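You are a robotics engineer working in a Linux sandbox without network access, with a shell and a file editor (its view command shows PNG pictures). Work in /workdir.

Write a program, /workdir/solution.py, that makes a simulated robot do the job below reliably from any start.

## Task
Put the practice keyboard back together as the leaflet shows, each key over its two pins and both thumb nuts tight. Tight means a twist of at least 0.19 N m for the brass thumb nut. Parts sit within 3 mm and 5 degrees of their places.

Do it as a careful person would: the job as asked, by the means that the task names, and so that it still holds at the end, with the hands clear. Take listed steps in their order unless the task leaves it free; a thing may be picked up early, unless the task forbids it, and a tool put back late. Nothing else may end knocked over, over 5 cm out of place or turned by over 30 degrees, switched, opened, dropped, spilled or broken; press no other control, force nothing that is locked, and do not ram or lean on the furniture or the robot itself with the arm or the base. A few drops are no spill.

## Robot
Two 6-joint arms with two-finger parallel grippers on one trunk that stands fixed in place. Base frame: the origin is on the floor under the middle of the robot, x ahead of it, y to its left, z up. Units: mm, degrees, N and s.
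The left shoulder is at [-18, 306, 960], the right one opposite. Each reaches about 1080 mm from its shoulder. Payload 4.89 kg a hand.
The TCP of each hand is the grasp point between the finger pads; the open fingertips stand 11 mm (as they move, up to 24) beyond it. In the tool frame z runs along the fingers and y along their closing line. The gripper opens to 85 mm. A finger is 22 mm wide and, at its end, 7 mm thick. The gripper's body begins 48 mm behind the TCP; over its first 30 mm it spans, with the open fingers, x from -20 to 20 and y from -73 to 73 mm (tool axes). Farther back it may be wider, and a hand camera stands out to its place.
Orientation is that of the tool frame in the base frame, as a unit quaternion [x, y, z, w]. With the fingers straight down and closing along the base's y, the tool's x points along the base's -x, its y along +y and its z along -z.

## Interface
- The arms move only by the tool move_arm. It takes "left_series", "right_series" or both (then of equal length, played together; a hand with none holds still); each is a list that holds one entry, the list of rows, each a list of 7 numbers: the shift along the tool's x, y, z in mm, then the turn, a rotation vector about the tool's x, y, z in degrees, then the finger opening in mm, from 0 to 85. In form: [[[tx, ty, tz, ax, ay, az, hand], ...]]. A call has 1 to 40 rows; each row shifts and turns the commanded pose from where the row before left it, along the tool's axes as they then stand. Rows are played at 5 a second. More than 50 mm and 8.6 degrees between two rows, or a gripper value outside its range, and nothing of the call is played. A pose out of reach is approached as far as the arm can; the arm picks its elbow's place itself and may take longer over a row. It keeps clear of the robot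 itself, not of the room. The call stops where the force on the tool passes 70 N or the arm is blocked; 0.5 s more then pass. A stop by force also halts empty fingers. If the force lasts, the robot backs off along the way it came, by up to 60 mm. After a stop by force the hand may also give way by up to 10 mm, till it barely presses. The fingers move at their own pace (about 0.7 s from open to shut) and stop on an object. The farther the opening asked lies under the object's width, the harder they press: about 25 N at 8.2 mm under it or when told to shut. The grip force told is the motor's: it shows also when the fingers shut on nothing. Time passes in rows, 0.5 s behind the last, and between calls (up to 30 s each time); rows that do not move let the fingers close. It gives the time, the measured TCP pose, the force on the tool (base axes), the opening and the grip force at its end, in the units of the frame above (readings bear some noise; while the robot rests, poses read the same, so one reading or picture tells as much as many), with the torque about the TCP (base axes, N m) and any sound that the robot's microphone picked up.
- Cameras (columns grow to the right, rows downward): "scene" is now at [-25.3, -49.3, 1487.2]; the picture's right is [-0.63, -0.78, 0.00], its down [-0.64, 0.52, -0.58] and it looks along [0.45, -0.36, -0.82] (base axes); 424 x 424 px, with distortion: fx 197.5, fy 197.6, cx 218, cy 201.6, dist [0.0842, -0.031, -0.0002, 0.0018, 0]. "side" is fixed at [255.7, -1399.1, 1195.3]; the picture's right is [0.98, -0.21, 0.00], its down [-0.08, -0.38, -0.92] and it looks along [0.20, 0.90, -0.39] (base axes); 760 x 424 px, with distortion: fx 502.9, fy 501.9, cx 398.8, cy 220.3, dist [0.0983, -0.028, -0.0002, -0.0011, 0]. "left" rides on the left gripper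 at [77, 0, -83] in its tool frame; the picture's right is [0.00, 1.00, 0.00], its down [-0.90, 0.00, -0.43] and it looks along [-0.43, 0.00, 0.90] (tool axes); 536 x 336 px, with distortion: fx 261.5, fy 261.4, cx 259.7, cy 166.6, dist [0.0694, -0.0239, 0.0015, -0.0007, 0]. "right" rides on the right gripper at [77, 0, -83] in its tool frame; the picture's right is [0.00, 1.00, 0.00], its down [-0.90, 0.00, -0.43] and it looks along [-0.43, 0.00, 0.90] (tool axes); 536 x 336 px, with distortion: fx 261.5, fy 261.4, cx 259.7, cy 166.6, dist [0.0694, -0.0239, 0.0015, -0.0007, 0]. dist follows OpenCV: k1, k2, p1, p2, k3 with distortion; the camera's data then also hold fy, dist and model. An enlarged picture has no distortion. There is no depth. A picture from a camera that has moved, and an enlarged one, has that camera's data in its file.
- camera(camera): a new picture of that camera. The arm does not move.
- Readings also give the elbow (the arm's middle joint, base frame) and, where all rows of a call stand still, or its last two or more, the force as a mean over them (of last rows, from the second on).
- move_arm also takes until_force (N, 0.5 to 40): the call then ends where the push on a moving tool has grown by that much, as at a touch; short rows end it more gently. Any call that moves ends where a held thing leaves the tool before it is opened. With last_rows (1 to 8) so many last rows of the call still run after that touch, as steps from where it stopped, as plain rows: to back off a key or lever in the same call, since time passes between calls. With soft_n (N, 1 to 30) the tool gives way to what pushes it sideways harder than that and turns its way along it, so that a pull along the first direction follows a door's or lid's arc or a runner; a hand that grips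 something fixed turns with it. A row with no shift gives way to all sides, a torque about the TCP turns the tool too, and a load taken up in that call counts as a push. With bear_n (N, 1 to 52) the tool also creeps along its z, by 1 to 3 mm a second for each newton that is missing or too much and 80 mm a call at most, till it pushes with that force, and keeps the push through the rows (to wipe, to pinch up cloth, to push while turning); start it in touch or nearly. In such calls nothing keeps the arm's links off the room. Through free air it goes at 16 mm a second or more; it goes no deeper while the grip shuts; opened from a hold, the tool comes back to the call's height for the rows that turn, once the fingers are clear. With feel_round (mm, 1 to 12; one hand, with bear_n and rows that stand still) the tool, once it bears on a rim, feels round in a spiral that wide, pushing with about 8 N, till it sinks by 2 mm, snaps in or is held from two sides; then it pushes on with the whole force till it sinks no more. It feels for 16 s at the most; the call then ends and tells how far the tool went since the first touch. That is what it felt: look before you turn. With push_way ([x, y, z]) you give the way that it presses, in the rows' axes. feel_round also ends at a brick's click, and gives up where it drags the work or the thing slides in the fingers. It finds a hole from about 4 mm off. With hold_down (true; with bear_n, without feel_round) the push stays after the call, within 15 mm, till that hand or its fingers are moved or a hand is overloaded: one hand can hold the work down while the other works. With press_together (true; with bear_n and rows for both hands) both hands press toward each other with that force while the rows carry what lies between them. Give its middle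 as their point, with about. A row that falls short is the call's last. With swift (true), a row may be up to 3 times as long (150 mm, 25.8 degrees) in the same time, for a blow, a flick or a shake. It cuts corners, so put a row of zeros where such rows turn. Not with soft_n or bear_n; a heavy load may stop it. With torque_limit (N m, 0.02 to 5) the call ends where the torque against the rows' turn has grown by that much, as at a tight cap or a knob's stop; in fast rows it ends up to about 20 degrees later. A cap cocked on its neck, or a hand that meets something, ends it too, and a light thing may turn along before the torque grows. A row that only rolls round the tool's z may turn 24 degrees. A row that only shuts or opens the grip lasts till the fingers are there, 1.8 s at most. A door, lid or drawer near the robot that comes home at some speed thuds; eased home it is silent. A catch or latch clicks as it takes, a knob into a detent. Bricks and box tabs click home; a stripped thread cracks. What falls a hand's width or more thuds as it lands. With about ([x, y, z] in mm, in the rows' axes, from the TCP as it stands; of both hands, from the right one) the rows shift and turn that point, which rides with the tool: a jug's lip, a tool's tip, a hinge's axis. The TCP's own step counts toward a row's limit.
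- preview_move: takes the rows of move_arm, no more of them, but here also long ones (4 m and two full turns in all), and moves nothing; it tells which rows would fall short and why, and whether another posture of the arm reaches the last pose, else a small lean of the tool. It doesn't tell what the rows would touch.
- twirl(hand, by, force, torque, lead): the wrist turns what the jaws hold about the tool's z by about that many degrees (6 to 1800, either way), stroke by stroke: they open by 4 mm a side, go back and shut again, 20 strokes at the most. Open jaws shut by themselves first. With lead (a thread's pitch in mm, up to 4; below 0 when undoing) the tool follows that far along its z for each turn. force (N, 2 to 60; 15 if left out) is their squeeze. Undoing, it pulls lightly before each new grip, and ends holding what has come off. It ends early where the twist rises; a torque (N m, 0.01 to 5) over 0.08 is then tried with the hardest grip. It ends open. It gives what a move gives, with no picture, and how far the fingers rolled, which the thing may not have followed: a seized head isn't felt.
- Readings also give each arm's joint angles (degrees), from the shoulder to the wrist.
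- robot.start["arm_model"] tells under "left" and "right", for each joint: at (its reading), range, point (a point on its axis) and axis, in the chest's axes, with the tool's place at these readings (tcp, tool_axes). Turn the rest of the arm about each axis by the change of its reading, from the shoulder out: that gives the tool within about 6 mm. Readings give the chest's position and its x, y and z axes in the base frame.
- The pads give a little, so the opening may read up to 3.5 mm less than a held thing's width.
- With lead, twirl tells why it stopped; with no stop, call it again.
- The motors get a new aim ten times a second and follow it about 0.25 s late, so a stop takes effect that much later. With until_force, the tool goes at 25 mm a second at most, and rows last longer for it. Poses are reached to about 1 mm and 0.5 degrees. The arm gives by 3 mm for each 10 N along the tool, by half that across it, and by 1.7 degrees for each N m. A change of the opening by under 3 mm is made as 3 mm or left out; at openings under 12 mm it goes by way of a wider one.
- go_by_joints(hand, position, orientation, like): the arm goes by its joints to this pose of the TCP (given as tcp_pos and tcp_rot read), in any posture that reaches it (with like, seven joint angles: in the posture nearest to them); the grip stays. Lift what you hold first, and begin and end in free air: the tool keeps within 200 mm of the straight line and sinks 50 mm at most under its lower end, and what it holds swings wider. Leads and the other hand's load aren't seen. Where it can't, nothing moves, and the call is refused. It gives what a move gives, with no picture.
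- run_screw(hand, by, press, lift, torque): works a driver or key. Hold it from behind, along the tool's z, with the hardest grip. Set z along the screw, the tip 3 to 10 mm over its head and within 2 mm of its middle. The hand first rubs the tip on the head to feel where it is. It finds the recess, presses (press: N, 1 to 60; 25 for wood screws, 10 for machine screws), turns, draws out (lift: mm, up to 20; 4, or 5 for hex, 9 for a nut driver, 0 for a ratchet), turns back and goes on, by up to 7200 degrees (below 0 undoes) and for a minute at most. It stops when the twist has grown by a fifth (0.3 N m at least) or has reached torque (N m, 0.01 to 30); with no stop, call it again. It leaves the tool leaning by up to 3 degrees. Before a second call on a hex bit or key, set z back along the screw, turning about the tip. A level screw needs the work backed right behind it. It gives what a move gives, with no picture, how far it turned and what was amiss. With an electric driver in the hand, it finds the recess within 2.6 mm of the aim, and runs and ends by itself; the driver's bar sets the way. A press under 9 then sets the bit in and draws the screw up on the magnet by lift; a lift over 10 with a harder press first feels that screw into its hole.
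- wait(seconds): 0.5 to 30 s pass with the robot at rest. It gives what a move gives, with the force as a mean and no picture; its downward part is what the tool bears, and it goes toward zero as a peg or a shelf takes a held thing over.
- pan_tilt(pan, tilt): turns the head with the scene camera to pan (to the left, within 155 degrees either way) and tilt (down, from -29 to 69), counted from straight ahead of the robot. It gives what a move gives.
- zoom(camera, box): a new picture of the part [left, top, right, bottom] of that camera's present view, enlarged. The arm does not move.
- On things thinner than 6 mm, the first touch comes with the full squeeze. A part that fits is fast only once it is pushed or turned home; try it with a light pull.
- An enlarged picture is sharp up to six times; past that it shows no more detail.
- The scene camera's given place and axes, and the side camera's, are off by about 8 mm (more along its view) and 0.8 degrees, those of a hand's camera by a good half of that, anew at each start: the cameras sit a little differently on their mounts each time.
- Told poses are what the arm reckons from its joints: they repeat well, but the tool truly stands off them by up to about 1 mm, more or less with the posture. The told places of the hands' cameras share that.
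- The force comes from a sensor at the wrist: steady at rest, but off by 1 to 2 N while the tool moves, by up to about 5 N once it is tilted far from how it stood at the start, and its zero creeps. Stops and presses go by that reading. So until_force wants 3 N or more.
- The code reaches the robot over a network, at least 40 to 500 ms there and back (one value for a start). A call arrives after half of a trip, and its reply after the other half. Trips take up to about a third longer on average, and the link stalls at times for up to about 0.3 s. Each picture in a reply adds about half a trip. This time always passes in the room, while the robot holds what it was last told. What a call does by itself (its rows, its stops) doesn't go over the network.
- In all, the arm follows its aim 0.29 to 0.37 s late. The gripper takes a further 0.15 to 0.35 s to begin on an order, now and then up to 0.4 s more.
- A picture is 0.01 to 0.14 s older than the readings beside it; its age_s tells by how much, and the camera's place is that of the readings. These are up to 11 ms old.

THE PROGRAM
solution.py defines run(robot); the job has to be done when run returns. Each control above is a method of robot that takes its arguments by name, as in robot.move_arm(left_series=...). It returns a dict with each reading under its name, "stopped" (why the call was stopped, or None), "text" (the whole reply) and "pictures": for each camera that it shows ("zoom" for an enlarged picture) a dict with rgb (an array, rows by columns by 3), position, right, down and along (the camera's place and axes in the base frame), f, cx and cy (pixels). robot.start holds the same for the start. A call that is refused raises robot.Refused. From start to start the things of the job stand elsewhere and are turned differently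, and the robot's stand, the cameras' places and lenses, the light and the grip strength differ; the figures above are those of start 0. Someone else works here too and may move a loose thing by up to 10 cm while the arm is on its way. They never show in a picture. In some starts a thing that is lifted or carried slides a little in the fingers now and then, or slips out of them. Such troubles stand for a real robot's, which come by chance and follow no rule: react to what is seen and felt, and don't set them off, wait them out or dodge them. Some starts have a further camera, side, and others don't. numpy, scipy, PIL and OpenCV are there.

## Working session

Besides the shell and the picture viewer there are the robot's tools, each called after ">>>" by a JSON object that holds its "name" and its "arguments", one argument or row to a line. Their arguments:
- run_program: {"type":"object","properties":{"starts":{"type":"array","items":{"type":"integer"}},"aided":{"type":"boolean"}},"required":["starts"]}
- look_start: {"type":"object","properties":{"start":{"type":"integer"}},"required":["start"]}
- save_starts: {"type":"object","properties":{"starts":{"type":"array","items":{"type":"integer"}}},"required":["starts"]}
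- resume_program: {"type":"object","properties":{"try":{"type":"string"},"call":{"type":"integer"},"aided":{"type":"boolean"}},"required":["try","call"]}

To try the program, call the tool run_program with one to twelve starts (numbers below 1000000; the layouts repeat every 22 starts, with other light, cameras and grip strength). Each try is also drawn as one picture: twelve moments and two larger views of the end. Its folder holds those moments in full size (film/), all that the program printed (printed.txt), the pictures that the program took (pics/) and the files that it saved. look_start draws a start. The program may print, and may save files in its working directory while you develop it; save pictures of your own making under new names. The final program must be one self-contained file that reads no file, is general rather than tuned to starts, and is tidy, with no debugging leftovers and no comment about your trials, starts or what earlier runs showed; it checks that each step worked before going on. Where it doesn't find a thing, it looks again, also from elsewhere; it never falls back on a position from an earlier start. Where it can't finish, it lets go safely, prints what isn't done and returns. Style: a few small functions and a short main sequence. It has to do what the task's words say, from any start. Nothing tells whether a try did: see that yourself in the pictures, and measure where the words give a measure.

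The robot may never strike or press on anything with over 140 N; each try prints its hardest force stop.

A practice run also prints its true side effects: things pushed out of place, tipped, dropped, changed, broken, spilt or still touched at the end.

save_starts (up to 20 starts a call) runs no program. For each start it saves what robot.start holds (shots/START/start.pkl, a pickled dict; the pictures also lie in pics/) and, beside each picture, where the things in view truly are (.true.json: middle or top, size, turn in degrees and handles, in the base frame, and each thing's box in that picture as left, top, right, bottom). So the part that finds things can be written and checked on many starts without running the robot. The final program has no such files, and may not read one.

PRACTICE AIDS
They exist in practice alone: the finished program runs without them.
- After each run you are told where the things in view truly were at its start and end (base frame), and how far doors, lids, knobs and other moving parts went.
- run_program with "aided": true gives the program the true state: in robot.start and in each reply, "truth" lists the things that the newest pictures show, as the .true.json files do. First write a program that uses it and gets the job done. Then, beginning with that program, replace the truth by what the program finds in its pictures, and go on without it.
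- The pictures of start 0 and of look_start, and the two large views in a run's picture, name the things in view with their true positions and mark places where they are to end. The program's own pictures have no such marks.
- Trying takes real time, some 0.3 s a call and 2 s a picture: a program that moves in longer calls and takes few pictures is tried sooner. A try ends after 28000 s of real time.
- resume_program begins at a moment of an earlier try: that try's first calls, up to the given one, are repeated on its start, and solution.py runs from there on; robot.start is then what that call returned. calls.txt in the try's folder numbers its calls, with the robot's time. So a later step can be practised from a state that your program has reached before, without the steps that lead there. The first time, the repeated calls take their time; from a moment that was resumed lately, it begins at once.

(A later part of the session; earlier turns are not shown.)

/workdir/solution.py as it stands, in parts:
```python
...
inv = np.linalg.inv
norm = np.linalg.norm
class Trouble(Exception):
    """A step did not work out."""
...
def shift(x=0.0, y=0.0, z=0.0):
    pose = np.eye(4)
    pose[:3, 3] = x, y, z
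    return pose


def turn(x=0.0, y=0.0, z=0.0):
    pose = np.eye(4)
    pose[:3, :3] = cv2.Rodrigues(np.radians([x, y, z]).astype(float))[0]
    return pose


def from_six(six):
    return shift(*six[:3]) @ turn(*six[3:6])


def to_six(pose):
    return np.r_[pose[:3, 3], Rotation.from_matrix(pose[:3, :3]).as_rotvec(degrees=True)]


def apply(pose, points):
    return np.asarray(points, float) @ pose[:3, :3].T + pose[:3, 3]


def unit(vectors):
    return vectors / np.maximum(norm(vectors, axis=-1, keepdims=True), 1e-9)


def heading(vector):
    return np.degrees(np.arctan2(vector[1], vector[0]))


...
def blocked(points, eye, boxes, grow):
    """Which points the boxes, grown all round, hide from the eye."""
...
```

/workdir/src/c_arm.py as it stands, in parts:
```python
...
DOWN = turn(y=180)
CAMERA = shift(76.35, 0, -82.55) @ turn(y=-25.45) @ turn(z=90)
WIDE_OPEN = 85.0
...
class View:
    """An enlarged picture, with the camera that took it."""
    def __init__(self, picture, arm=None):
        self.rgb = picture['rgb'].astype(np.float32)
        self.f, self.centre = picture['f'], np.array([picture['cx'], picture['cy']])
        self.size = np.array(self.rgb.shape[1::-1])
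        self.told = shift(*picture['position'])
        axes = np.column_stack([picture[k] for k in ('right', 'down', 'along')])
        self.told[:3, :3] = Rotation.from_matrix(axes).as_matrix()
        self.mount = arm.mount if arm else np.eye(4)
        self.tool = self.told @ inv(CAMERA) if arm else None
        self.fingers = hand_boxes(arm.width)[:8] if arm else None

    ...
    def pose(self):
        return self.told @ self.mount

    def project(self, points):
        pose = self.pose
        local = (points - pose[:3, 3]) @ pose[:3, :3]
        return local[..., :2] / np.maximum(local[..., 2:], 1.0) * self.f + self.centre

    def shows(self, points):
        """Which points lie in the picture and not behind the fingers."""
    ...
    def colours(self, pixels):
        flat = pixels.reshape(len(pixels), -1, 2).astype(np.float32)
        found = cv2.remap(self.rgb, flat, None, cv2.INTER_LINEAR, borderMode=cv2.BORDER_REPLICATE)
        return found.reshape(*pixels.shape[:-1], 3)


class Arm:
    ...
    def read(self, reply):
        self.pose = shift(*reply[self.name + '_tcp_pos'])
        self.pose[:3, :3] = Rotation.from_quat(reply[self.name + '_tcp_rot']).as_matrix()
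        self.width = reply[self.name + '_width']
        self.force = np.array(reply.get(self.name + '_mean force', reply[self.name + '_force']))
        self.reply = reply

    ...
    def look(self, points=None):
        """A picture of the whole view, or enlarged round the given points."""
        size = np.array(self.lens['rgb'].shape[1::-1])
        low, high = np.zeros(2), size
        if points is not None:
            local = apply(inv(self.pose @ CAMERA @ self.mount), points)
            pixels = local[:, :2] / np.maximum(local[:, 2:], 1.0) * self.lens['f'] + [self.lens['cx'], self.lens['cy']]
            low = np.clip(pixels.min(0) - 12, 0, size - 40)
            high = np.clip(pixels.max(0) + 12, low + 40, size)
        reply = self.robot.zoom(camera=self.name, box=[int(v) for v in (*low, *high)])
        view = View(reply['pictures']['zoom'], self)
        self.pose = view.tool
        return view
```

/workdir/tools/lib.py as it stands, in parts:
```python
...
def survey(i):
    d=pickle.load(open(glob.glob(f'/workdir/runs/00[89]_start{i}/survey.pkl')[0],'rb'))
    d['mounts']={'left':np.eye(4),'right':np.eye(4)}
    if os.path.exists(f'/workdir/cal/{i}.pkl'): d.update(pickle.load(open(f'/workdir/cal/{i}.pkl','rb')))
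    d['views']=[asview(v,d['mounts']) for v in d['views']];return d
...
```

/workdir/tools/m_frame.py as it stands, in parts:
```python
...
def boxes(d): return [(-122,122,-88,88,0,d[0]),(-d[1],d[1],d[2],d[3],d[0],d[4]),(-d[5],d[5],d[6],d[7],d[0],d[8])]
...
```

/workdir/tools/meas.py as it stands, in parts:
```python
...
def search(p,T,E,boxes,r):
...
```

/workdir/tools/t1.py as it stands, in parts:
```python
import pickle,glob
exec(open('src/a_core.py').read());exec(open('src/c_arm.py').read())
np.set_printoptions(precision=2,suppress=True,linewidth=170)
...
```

View /workdir/view/m.png

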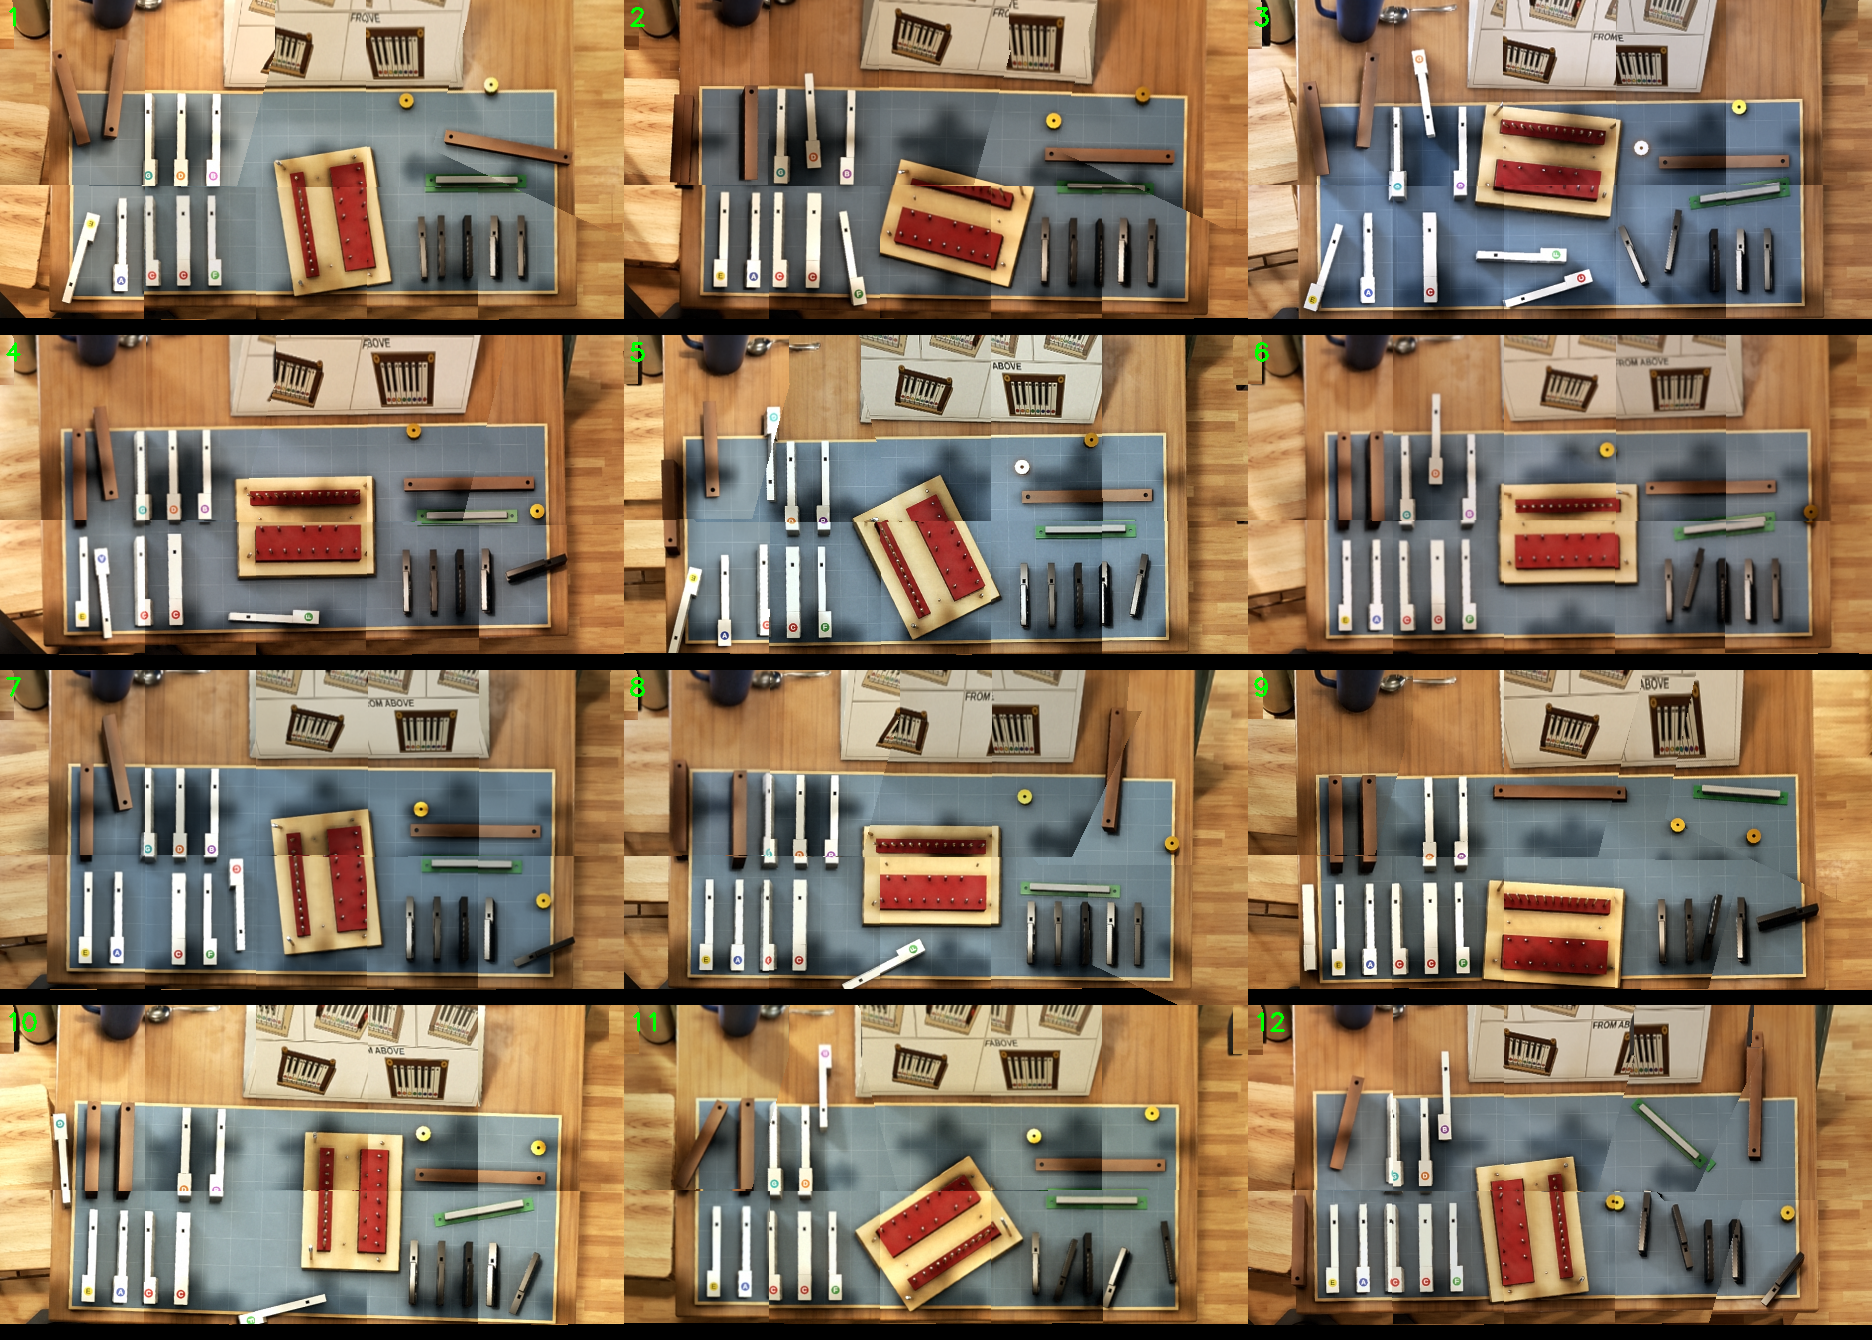

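View /workdir/view/m2.png

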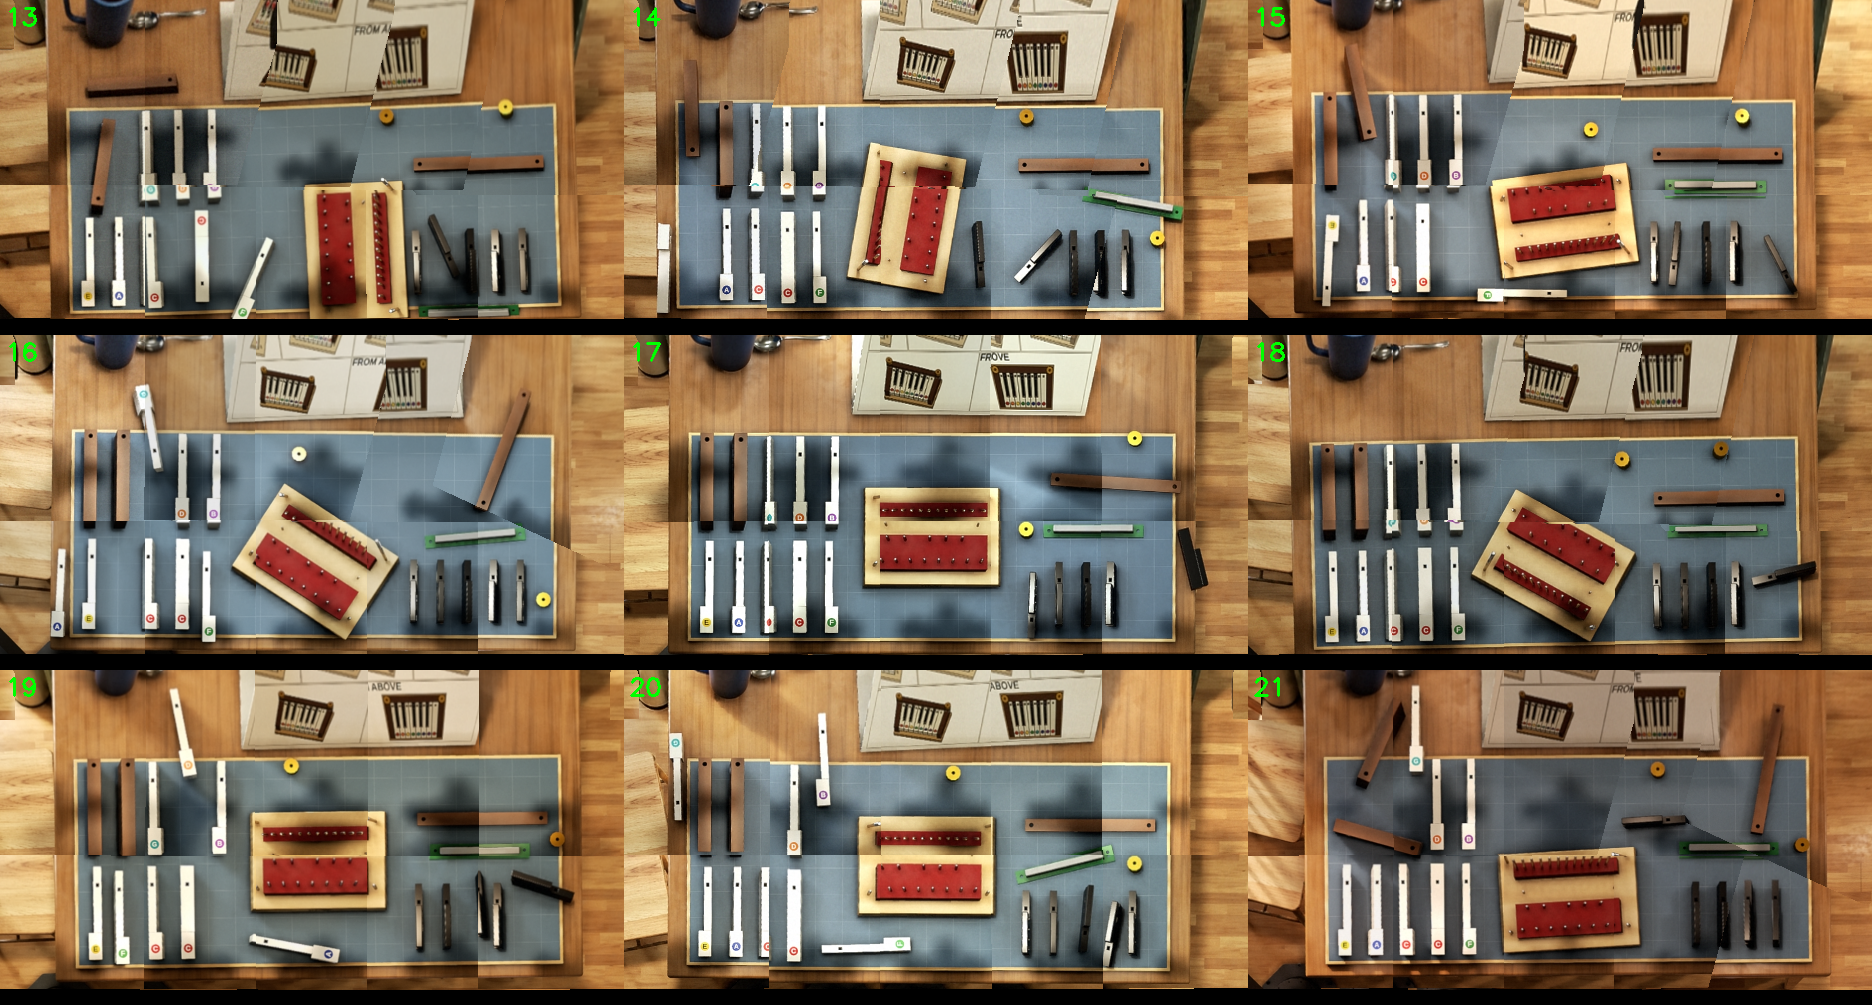

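```bash
cd /workdir
python3 - <<'E'
s=open('src/c_arm.py').read()
s=s.replace("self.tool = self.told @ inv(CAMERA) if arm else None","self.tool = arm.pose if arm else None")
s=s.replace("""        view = View(reply['pictures']['zoom'], self)
        self.pose = view.tool
        return view
""","""        return View(reply['pictures']['zoom'], self)
""")
s=s.replace("shift(76.35, 0, -82.55) @ turn(y=-25.45)","shift(77, 0, -83) @ turn(y=-25.4)")
open('src/c_arm.py','w').write(s)
E
cat > src/b_shapes.py <<'E'
# ---------------------------------------------------------------- the kit's shapes

def box_edges(boxes, spacing):
    """Samples of the outer edges of joined boxes: rows of point, direction and the two faces' normals."""
    axes, rows = np.eye(3), []
    for box, k, i, j in itertools.product(np.reshape(boxes, (-1, 3, 2)), range(3), (0, 1), (0, 1)):
        a, b = (k + 1) % 3, (k + 2) % 3
        length = box[k, 1] - box[k, 0]
        count = int(max(length / spacing, min(length / 3, 6)))
        for along in np.linspace(*box[k], count + 2)[1:-1]:
            point = axes[k] * along + axes[a] * box[a, i] + axes[b] * box[b, j]
            rows.append([point, axes[k], axes[a] * (2 * i - 1), axes[b] * (2 * j - 1)])
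    rows = np.array(rows)
    aside = 0.2 * (rows[:, 2] - rows[:, 3])
    return rows[(distance(rows[:, 0] + aside, boxes) > 0) & (distance(rows[:, 0] - aside, boxes) > 0)]


def ring(x, y, z, radius, face=1, rim=False):
    """Edge samples of a circle on an upper or lower face, or round its rim."""
    rows = []
    for a in np.linspace(0, 2 * np.pi, 30 if rim else 12, endpoint=False):
        out, up = np.array([np.cos(a), np.sin(a), 0]), (0, 0, face)
        rows.append([out * radius + (x, y, z), np.cross(up, out), out if rim else up, up])
    return np.array(rows)


def slot(x, y, z, width, length, face=1):
    """Edge samples of a rectangular hole in an upper or lower face."""
    rows = box_edges([(x - width / 2, x + width / 2, y - length / 2, y + length / 2, z - 1, z)], 2.2)
    rows = rows[rows[:, 0, 2] == z]
    rows[:, 2:] = 0, 0, face
    return rows


class Shape:
    """A thing's solid, the edges that show on it, and its marks: spots with a colour of their own.

    A part's y runs along it and its z up. The fingers close along x on its last box.
    """

    def __init__(self, name, colour, boxes, lines=(), marks=(), spacing=8.0, solid=True):
        self.name, self.colour, self.boxes, self.marks = name, colour, np.array(boxes, float), marks
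        self.outline = box_edges(self.boxes, spacing)
        self.edges = np.vstack([*[self.outline] * solid, *lines])
        self.corners = corners(boxes)
        self.size = np.ptp(self.corners, axis=0)
        self.middle = self.corners.min(0) + self.size / 2


class Thing:
    def __init__(self, shape, pose):
        self.shape, self.pose = shape, pose

    @property
    def middle(self):
        return apply(self.pose, self.shape.middle)

    @property
    def corners(self):
        return apply(self.pose, self.shape.corners)

    def distance(self, points):
        return distance(apply(inv(self.pose), points), self.shape.boxes)


def white_key(name, dot, offset, tail):
    return Shape(f'{name} dot key', 'white',
                 [(-11.25, 11.25, -78, -32, 0, 20), (offset - tail / 2, offset + tail / 2, -32, 82, 0, 20)],
                 [ring(0, -60, 20, 7.75), slot(offset, 50, 20, 5.6, 7), slot(offset, 50, 0, 5.6, 7, -1),
                  slot(0, -54, 0, 6.5, 14, -1)],
                 [((x, -60, 20), 1, dot) for x in (-6, 6)] + [((0, y, 0), -1, 'hole') for y in (-57, -51)]
                 + [((offset, 50, 20), 1, 'hole'), ((offset, 50, 0), -1, 'hole')])


def drilled(name, colour, boxes, holes, radius):
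    top = boxes[0][5]
    return Shape(name, colour, boxes, [ring(0, y, z, radius, up) for y, z, up in holes(top)],
                 [((0, y, z), up, 'hole') for y, z, up in holes(top) if top > 5])


FRAME = Shape('key frame', 'red', [(-122, 122, -88, 88, 0, 14), (-94, 94, -66, -8, 14, 26.5), (-94, 94, 38, 62, 14, 26.5)])
PINS = Shape('pins', None, [(-109, -103, 69, 75, 14, 76), (103, 109, 69, 75, 14, 76), (-89, 85, 48, 52, 26.5, 54)])
KEYS = [white_key('red', 'red', -4.7, 13.1), white_key('orange', 'orange', 0, 13.1),
        white_key('yellow', 'yellow', 4.7, 13.1), white_key('green', 'green', -5.04, 12.43),
        white_key('teal', 'teal', -1.68, 12.43), white_key('blue', 'blue', 1.68, 12.43),
        white_key('purple', 'purple', 5.04, 12.43), white_key('wide red', 'red', 0, 22.5)]
BLACK = Shape('black key', 'black', [(-6, 6, -31, 82, 0, 20), (-5.5, 5.5, -29, 41, 20, 32)],
              [slot(0, 50, 20, 5.8, 8), slot(0, 50, 0, 5.8, 8, -1)])
STRIP = drilled('contact strip', 'green', [(-12, 12, -90, 90, 0, 3), (-6, 6, -72, 72, 3, 11)],
                lambda top: [(-80, top, 1), (80, top, 1)], 3)
CHEEK = drilled('cheek block', 'brown', [(-11, 11, -78, 82, 0, 34)],
                lambda top: [(72, top, 1), (72, 0, -1), (-54, 0, -1)], 4)
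RAIL = drilled('rail', 'brown', [(-11, 11, -117, 117, 0, 12)],
               lambda top: [(y, z, up) for y in (-106, 106) for z, up in ((top, 1), (0, -1))], 4)
NUT = Shape('thumb nut', 'brass', [(-9, 9, -9, 9, 0, 12), (-3, 3, -12.3, 12.3, 0, 12), (-12.3, 12.3, -3, 3, 0, 12)],
            [ring(0, 0, 12, 12.8, rim=True), ring(0, 0, 0, 12.8, -1, rim=True), ring(0, 0, 12, 3.25)],
            [((0, 0, 12), 1, 'hole')], solid=False)


E
cat > src/e_fit.py <<'E'
# ---------------------------------------------------------------- fitting shapes to pictures

def in_sight(thing, points, view, others):
    """Which of a thing's own points the view shows."""
    eye, world = view.pose[:3, 3], apply(thing.pose, points)
    seen = view.shows(world) & ~blocked(points, apply(inv(thing.pose), eye), thing.shape.boxes, -0.1)
    for other in others:
        if seen.any() and norm(other.middle - thing.middle) < (max(other.shape.size) + max(thing.shape.size)) * 0.6:
            back = inv(other.pose)
            seen[seen] = ~blocked(apply(back, world[seen]), apply(back, eye), other.shape.boxes, 0.5)
    return seen


def edge_profiles(thing, view, others, reach):
    """For each edge sample in sight: the contrast along a line across it, that line's step in mm,
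    a pixel's size there, and how the sample moves along the line as the thing moves about its middle."""
    edges, eye = thing.shape.edges, apply(inv(thing.pose), view.pose[:3, 3])
    facing = np.einsum('nkj,nj->nk', edges[:, 2:], unit(eye - edges[:, 0]))
    edges = edges[facing.max(1) > 0.12]
    edges = edges[in_sight(thing, edges[:, 0], view, others)]
    if not len(edges):
        return None
    points, ray = edges[:, 0], edges[:, 0] - eye
    across = unit(np.cross(edges[:, 1], ray))
    pixels, ahead, aside = (view.project(apply(thing.pose, points + d)) for d in (0, edges[:, 1], across))
    along = unit(ahead - pixels)
    normal = along[:, ::-1] * [1, -1]
    per_mm = ((aside - pixels) * normal).sum(1)
    step = np.maximum(reach / 24, 0.4 / abs(per_mm))
    line = pixels[:, None] + np.arange(-24, 25)[:, None] * (normal * (step * per_mm)[:, None])[:, None]
    rgb = view.colours(line[:, None] + np.array([-1.3, 0, 1.3])[:, None, None] * along[:, None, None]).mean(1)
    slope = norm(ndimage.gaussian_filter1d(np.sqrt(rgb + 15), 1.3, axis=1, order=1), axis=2)
    contrast = slope / np.minimum(step * abs(per_mm), 1.0)[:, None]
    lever = np.radians(np.cross(points - thing.shape.middle, across))
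    return contrast, step, 1 / abs(per_mm), np.hstack([across, lever])


def edge_peaks(contrast, step):
    """The places (mm) and weights (0 to 1) of the clearest edges on each line."""
    left, mid, right = contrast[:, :-2], contrast[:, 1:-1], contrast[:, 2:]
    height = mid * ((mid > left) & (mid >= right))
    best = np.argsort(-height, axis=1)[:, :5]
    left, mid, right, height = (np.take_along_axis(a, best, 1) for a in (left, mid, right, height))
    places = best - 23 + 0.5 * (left - right) / np.minimum(left - 2 * mid + right, -1e-6)
    return places.clip(-24, 24) * step[:, None], height ** 2 / (height ** 2 + 0.4 ** 2)


def coarse_step(places, weights, pixel, motion, slack):
    """The move within the slack that lays most samples on edges, by a narrowing random search."""
    draw = np.random.default_rng(0)
    line = np.arange(-80, 81) * 0.25
    moves = np.zeros((1, 6))
    for blur, spread in ((2.0, 0.6), (1.5, 0.3), (1.0, 0.15), (0.7, 0.07)):
        width = np.maximum(blur, 0.7 * pixel)[:, None, None]
        gain = (weights[..., None] * np.exp(-0.5 * ((line - places[..., None]) / width) ** 2)).max(1)
        tries = moves[draw.integers(len(moves), size=700)] + draw.normal(size=(700, 6)) * slack * spread
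        tries = np.vstack([moves, tries])
        index = (tries @ motion.T * 4 + 80.5).astype(int).clip(0, 160)
        score = gain[np.arange(len(gain)), index].mean(1) - 0.01 * ((tries / slack) ** 2).sum(1)
        moves = tries[np.argsort(-score)[:25]]
    return moves[0]


def fine_step(places, weights, pixel, motion, slack, gone):
    """The least-squares move onto the nearest edges, and the share of samples that then lie on one."""
    move = np.zeros(6)
    for blur in (1.0, 0.7, 0.5, 0.35, 0.25, 0.25):
        width = np.maximum(blur, 0.6 * pixel)
        share = weights * np.exp(-0.5 * ((places - (motion @ move)[:, None]) / width[:, None]) ** 2)
        share /= share.sum(1, keepdims=True) + 0.15
        trust = share / (0.5 + pixel[:, None]) ** 2 * 4
        move = np.linalg.solve(motion.T * trust.sum(1) @ motion + np.diag(slack ** -2.0),
                               motion.T @ (trust * places).sum(1) - gone * slack ** -2.0)
    miss = (places - (motion @ move)[:, None]) / np.maximum(0.5, 0.8 * pixel)[:, None]
    return move, (weights * np.exp(-0.5 * miss ** 2)).max(1).sum() / (len(miss) + 5)


def fit(thing, views, slack, others=(), searches=1):
    """Moves a copy of the thing onto its edges in the views, by about the slack (mm and degrees, in
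    its own axes). Gives the copy and the share of its edges that were found."""
    slack, centre = np.array(slack, float), shift(*thing.shape.middle)
    fitted, support = Thing(thing.shape, thing.pose), 0.0
    for coarse in [True] * searches + [False] * 2:
        reach = min(20.0, 2.2 * slack[:3].max()) if coarse else 2.5
        found = [p for p in (edge_profiles(fitted, view, others, reach) for view in views) if p]
        if not found:
            return fitted, 0.0
        contrast, step, pixel, motion = (np.concatenate(column) for column in zip(*found))
        places, weights = edge_peaks(contrast, step)
        if coarse:
            move = coarse_step(places, weights, pixel, motion, slack)
        else:
            gone = to_six(inv(thing.pose @ centre) @ fitted.pose @ centre)
            move, support = fine_step(places, weights, pixel, motion, slack, gone)
        fitted.pose = fitted.pose @ centre @ from_six(move) @ inv(centre)
    return fitted, support


def solve_mount(mount, frame, views):
    """Corrects a camera's mount in place so that its views agree on where the frame is."""
    fits = [(view, *fit(frame, [view], (12, 12, 6, 1, 1, 3), searches=2)) for view in views]
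    fits = [(view, seen) for view, seen, support in fits if support > 0.55]
    if len(fits) < 4:
        raise Trouble('the key frame does not show clearly')
    pixels = [view.project(seen.corners) for view, seen in fits]
    level = shift(*frame.pose[:3, 3]) @ turn(z=heading(frame.pose[:3, 0]))

    def misses(x):
        mount[:] = from_six(x[:6])
        points = apply(level @ from_six(x[6:]), FRAME.corners)
        rows = [(view.project(points) - seen).ravel() * 300 / view.f for (view, _), seen in zip(fits, pixels)]
        return np.concatenate(rows + [x[:3] / 5, x[3:6] / 0.5, x[9:11] / 0.5])

    best = least_squares(misses, np.zeros(12), loss='soft_l1', f_scale=0.5).x
    return Thing(FRAME, level @ from_six(best[6:])), np.std(misses(best))


E
mkdir -p cal; cat > tools/t4.py <<'E'
exec(open('tools/lib.py').read())
for i in range(22):
    if os.path.exists(f'cal/{i}.pkl'): os.remove(f'cal/{i}.pkl')
    d=survey(i);t=d['truth'][0];F=Thing(FRAME,shift(*t['centre'][:2],762)@turn(z=t['yaw']));out={}
    for a in('right','left'):
        V=[v for v in d['views'] if v.arm==a and v.shows(apply(F.pose,FRAME.edges[:,0])).mean()>.7]
        if len(V)<4: continue
        t0=time.time();G,e=solve_mount(d['mounts'][a],Thing(FRAME,F.pose@from_six([3,-3,0,0,0,1])),V);t0=time.time()-t0
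        S=[fit(G,[v],(2,2,2,1,1,1),searches=0) for v in V];out[a]=G.pose
        print(i,a[0],len(V),to_six(d['mounts'][a]),to_six(inv(F.pose)@G.pose),round(e,2),'sup %.2f'%min(s for _,s in S),abs(np.array([g.middle-G.middle for g,_ in S])).max(0),round(t0,1))
    pickle.dump(dict(mounts=d['mounts'],frames=out),open(f'cal/{i}.pkl','wb'))
E
python3 tools/t4.py
```

```text
0 r 9 [ 3.78  2.18 -1.06 -0.48  0.61  0.28] [ 0.27 -0.61  0.11  0.1   0.04 -0.15] 0.2 sup 0.83 [0.6  0.75 1.23] 0.5
1 r 9 [-0.75 -5.08 -7.99  0.07 -0.12  0.34] [-1.39 -0.16 -0.22 -0.02  0.08 -0.22] 0.32 sup 0.81 [1.   0.64 1.16] 0.4
1 l 6 [-4.21 -0.6   5.35 -0.06  0.21 -0.35] [-1.11 -0.14  0.1   0.11  0.11 -0.3 ] 0.26 sup 0.86 [0.41 0.25 0.41] 0.3
2 r 8 [ 3.23 -0.48 11.72 -0.2   0.13 -0.29] [-0.56  0.1   0.32  0.09 -0.01 -0.44] 0.23 sup 0.79 [0.57 0.16 0.64] 0.3
2 l 6 [-2.1   0.87 -2.17 -0.18 -0.26  0.38] [-1.18  0.94 -0.75  0.01  0.2  -0.35] 0.15 sup 0.89 [0.2  0.53 0.52] 0.2
3 r 8 [ 4.03  1.5  -3.78 -0.1   0.21  0.23] [-0.12  0.66  0.48  0.21 -0.02 -0.11] 0.26 sup 0.85 [1.24 0.66 1.81] 0.4
4 r 9 [ 0.98  1.37 -1.26  0.68 -0.26 -0.22] [-0.43 -0.5  -0.76 -0.09  0.01 -0.3 ] 0.2 sup 0.84 [0.66 0.7  0.91] 0.3
4 l 6 [-0.22  3.47 -5.7   0.53 -0.17 -0.14] [-1.03  0.65 -0.83 -0.05  0.22 -0.21] 0.26 sup 0.75 [0.31 0.29 0.5 ] 0.2
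5 r 9 [-0.17  7.24  2.62 -0.32 -0.26 -0.45] [-0.08 -0.27  0.71 -0.04 -0.01  0.47] 0.22 sup 0.89 [0.4  0.79 0.88] 0.3
5 l 6 [ 3.89  4.77 -0.71  0.26  0.   -0.36] [-0.2  -0.25  0.59 -0.22  0.02  0.34] 0.17 sup 0.83 [0.12 0.21 0.25] 0.2
6 r 9 [ 1.8   2.99 -4.38 -0.09 -0.03  0.65] [-0.21 -0.09  0.47  0.3  -0.1   0.02] 0.24 sup 0.67 [0.35 0.61 0.87] 0.4
7 r 9 [ 1.52  1.59  0.66 -0.21  0.01  0.37] [-0.04 -0.43  0.38 -0.15 -0.05 -0.51] 0.27 sup 0.75 [0.28 1.29 1.38] 0.4
8 r 9 [-0.41  1.62 -2.18  0.14  0.47 -0.22] [-0.4   0.66  0.46  0.16  0.04 -0.23] 0.18 sup 0.85 [0.43 0.19 0.59] 0.4
8 l 6 [ 2.73 -0.09 -6.15  0.36 -0.01 -0.08] [-0.31  0.46  0.06 -0.08  0.18 -0.16] 0.31 sup 0.71 [0.42 0.39 0.47] 0.3
9 r 9 [ 3.95  3.71 -0.13 -0.02 -0.34  0.08] [ 0.45  0.19  1.01  0.31 -0.03  0.44] 0.19 sup 0.88 [0.3  0.33 0.49] 0.4
9 l 6 [ 2.7  -0.78  4.43 -0.26 -0.01  0.12] [-0.22 -0.06  0.21  0.05  0.14  0.52] 0.15 sup 0.87 [0.16 0.09 0.38] 0.2
10 r 8 [ 5.27  3.92  4.46 -0.29  0.44  0.13] [ 0.79 -0.29  1.88 -0.02 -0.14 -0.07] 8.22 sup 0.81 [0.82 0.34 0.36] 0.3
11 r 9 [ 0.73  3.58 -8.94  0.04 -0.94  0.1 ] [ 0.53  0.36  0.29 -0.11 -0.02  0.38] 0.28 sup 0.80 [0.53 0.66 1.13] 0.3
11 l 6 [-0.05 -2.16 -5.2   0.15  0.05  0.12] [ 0.37  0.51 -0.06 -0.15 -0.14  0.42] 0.24 sup 0.76 [0.31 0.21 0.31] 0.2
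12 r 9 [ -0.96   2.85 -10.08   0.02   0.33   0.54] [ 0.96 -0.67 -0.17 -0.03 -0.12  0.21] 0.27 sup 0.81 [0.43 1.22 1.21] 0.4
12 l 6 [ 3.53 -2.26 -5.34  0.34 -0.15  0.09] [ 0.45  0.17  0.19  0.12 -0.03  0.16] 0.23 sup 0.81 [0.44 0.43 0.31] 0.2
13 r 8 [3.57 2.37 0.94 0.1  0.28 1.12] [-0.08  0.56  0.41  0.35  0.17 -0.25] 0.35 sup 0.78 [0.29 1.24 0.68] 0.2
13 l 6 [-2.07  2.03 -8.88 -0.    0.16 -0.15] [ 0.06 -0.13  0.63  0.28  0.01 -0.21] 0.21 sup 0.77 [0.37 0.25 0.74] 0.2
14 r 9 [-1.82  1.11  2.29 -0.25  0.04  0.28] [ 0.3  -0.09  0.21  0.01 -0.   -0.05] 0.24 sup 0.87 [0.4  0.84 0.8 ] 0.3
14 l 6 [ 1.23 -2.25  1.03  0.15 -0.57  0.05] [ 0.1   0.47 -0.26  0.04  0.01 -0.05] 0.16 sup 0.89 [0.16 0.57 0.44] 0.2
15 r 9 [-2.46  6.03 -7.71 -0.3  -0.16 -0.02] [ 0.51 -0.3  -0.14 -0.21 -0.09  0.11] 0.24 sup 0.81 [0.9  0.48 1.12] 0.4
15 l 6 [ 1.79  2.96  0.64 -0.03 -0.43  0.47] [-0.28 -0.79  0.75 -0.11  0.02  0.02] 0.18 sup 0.80 [0.23 0.12 0.48] 0.2
16 r 9 [-1.15 -0.59 -2.1  -0.47  0.15 -0.18] [-0.11  0.3  -0.6   0.08  0.04  0.06] 0.19 sup 0.84 [0.35 0.77 1.07] 0.3
16 l 6 [ 2.23  0.09 -4.84 -0.03  0.1  -0.46] [-0.8  -0.32  0.02 -0.09  0.07  0.11] 0.16 sup 0.89 [0.19 0.3  0.3 ] 0.2
17 r 9 [ 0.63 -3.63  1.37 -0.37 -0.11 -0.13] [ 0.12  0.52  0.53  0.09  0.03 -0.01] 0.3 sup 0.87 [0.74 0.42 0.85] 0.3
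18 r 9 [ 0.71 -2.49  3.68  0.43  0.13 -0.2 ] [-1.37  0.3   0.7   0.01  0.18 -0.01] 0.26 sup 0.85 [0.57 0.94 1.27] 0.3
18 l 6 [-1.64 -1.71 -3.65  0.18 -0.07  0.17] [-1.    0.26  0.31  0.01  0.03 -0.01] 0.19 sup 0.84 [0.17 0.28 0.27] 0.3
19 r 9 [ 1.68 -0.03  6.1   0.16 -0.31  0.12] [ 0.19 -0.32  0.15  0.24 -0.01  0.03] 0.27 sup 0.76 [0.66 0.78 1.15] 0.3
20 r 9 [-4.3   0.05  2.79 -0.24  0.   -0.27] [ 0.47  0.88  0.1   0.36  0.09 -0.02] 0.22 sup 0.83 [0.68 0.18 0.74] 0.4
20 l 6 [ 0.64 -6.51 -7.64 -0.35  0.22 -0.05] [ 0.1   0.45 -0.21  0.15 -0.   -0.01] 0.16 sup 0.88 [0.12 0.14 0.2 ] 0.2
21 r 9 [ 2.39 -1.51 -2.49  0.25 -0.12  0.07] [ 0.49  0.11 -0.44  0.22  0.03 -0.21] 0.19 sup 0.77 [0.67 0.82 0.91] 0.3
```

```bash
cd /workdir; ls; ls src tools runs; wc -l src/*.py
```

```text
cal
pics
runs
shots
solution.py
src
start0
tools
view
runs:
002_start1
004_start0
005_start0
006_start0
007_start0
008_start0
008_start1
008_start10
008_start2
008_start3
008_start4
008_start5
008_start6
008_start7
008_start8
008_start9
009_start11
009_start12
009_start13
009_start14
009_start15
009_start16
009_start17
009_start18
009_start19
009_start20
009_start21

src:
a_core.py
b_shapes.py
c_arm.py
d_mat.py
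e_fit.py
x_collect.py

tools:
base.py
frame_fit.pkl
lay.py
lib.py
m_det.py
m_frame.py
m_frame2.py
m_grip.py
m_pins.py
meas.py
mont.py
survey.py
t1.py
t2.py
t3.py
t4.py
   84 src/a_core.py
   99 src/b_shapes.py
  152 src/c_arm.py
   32 src/d_mat.py
  117 src/e_fit.py
   36 src/x_collect.py
  520 total
```

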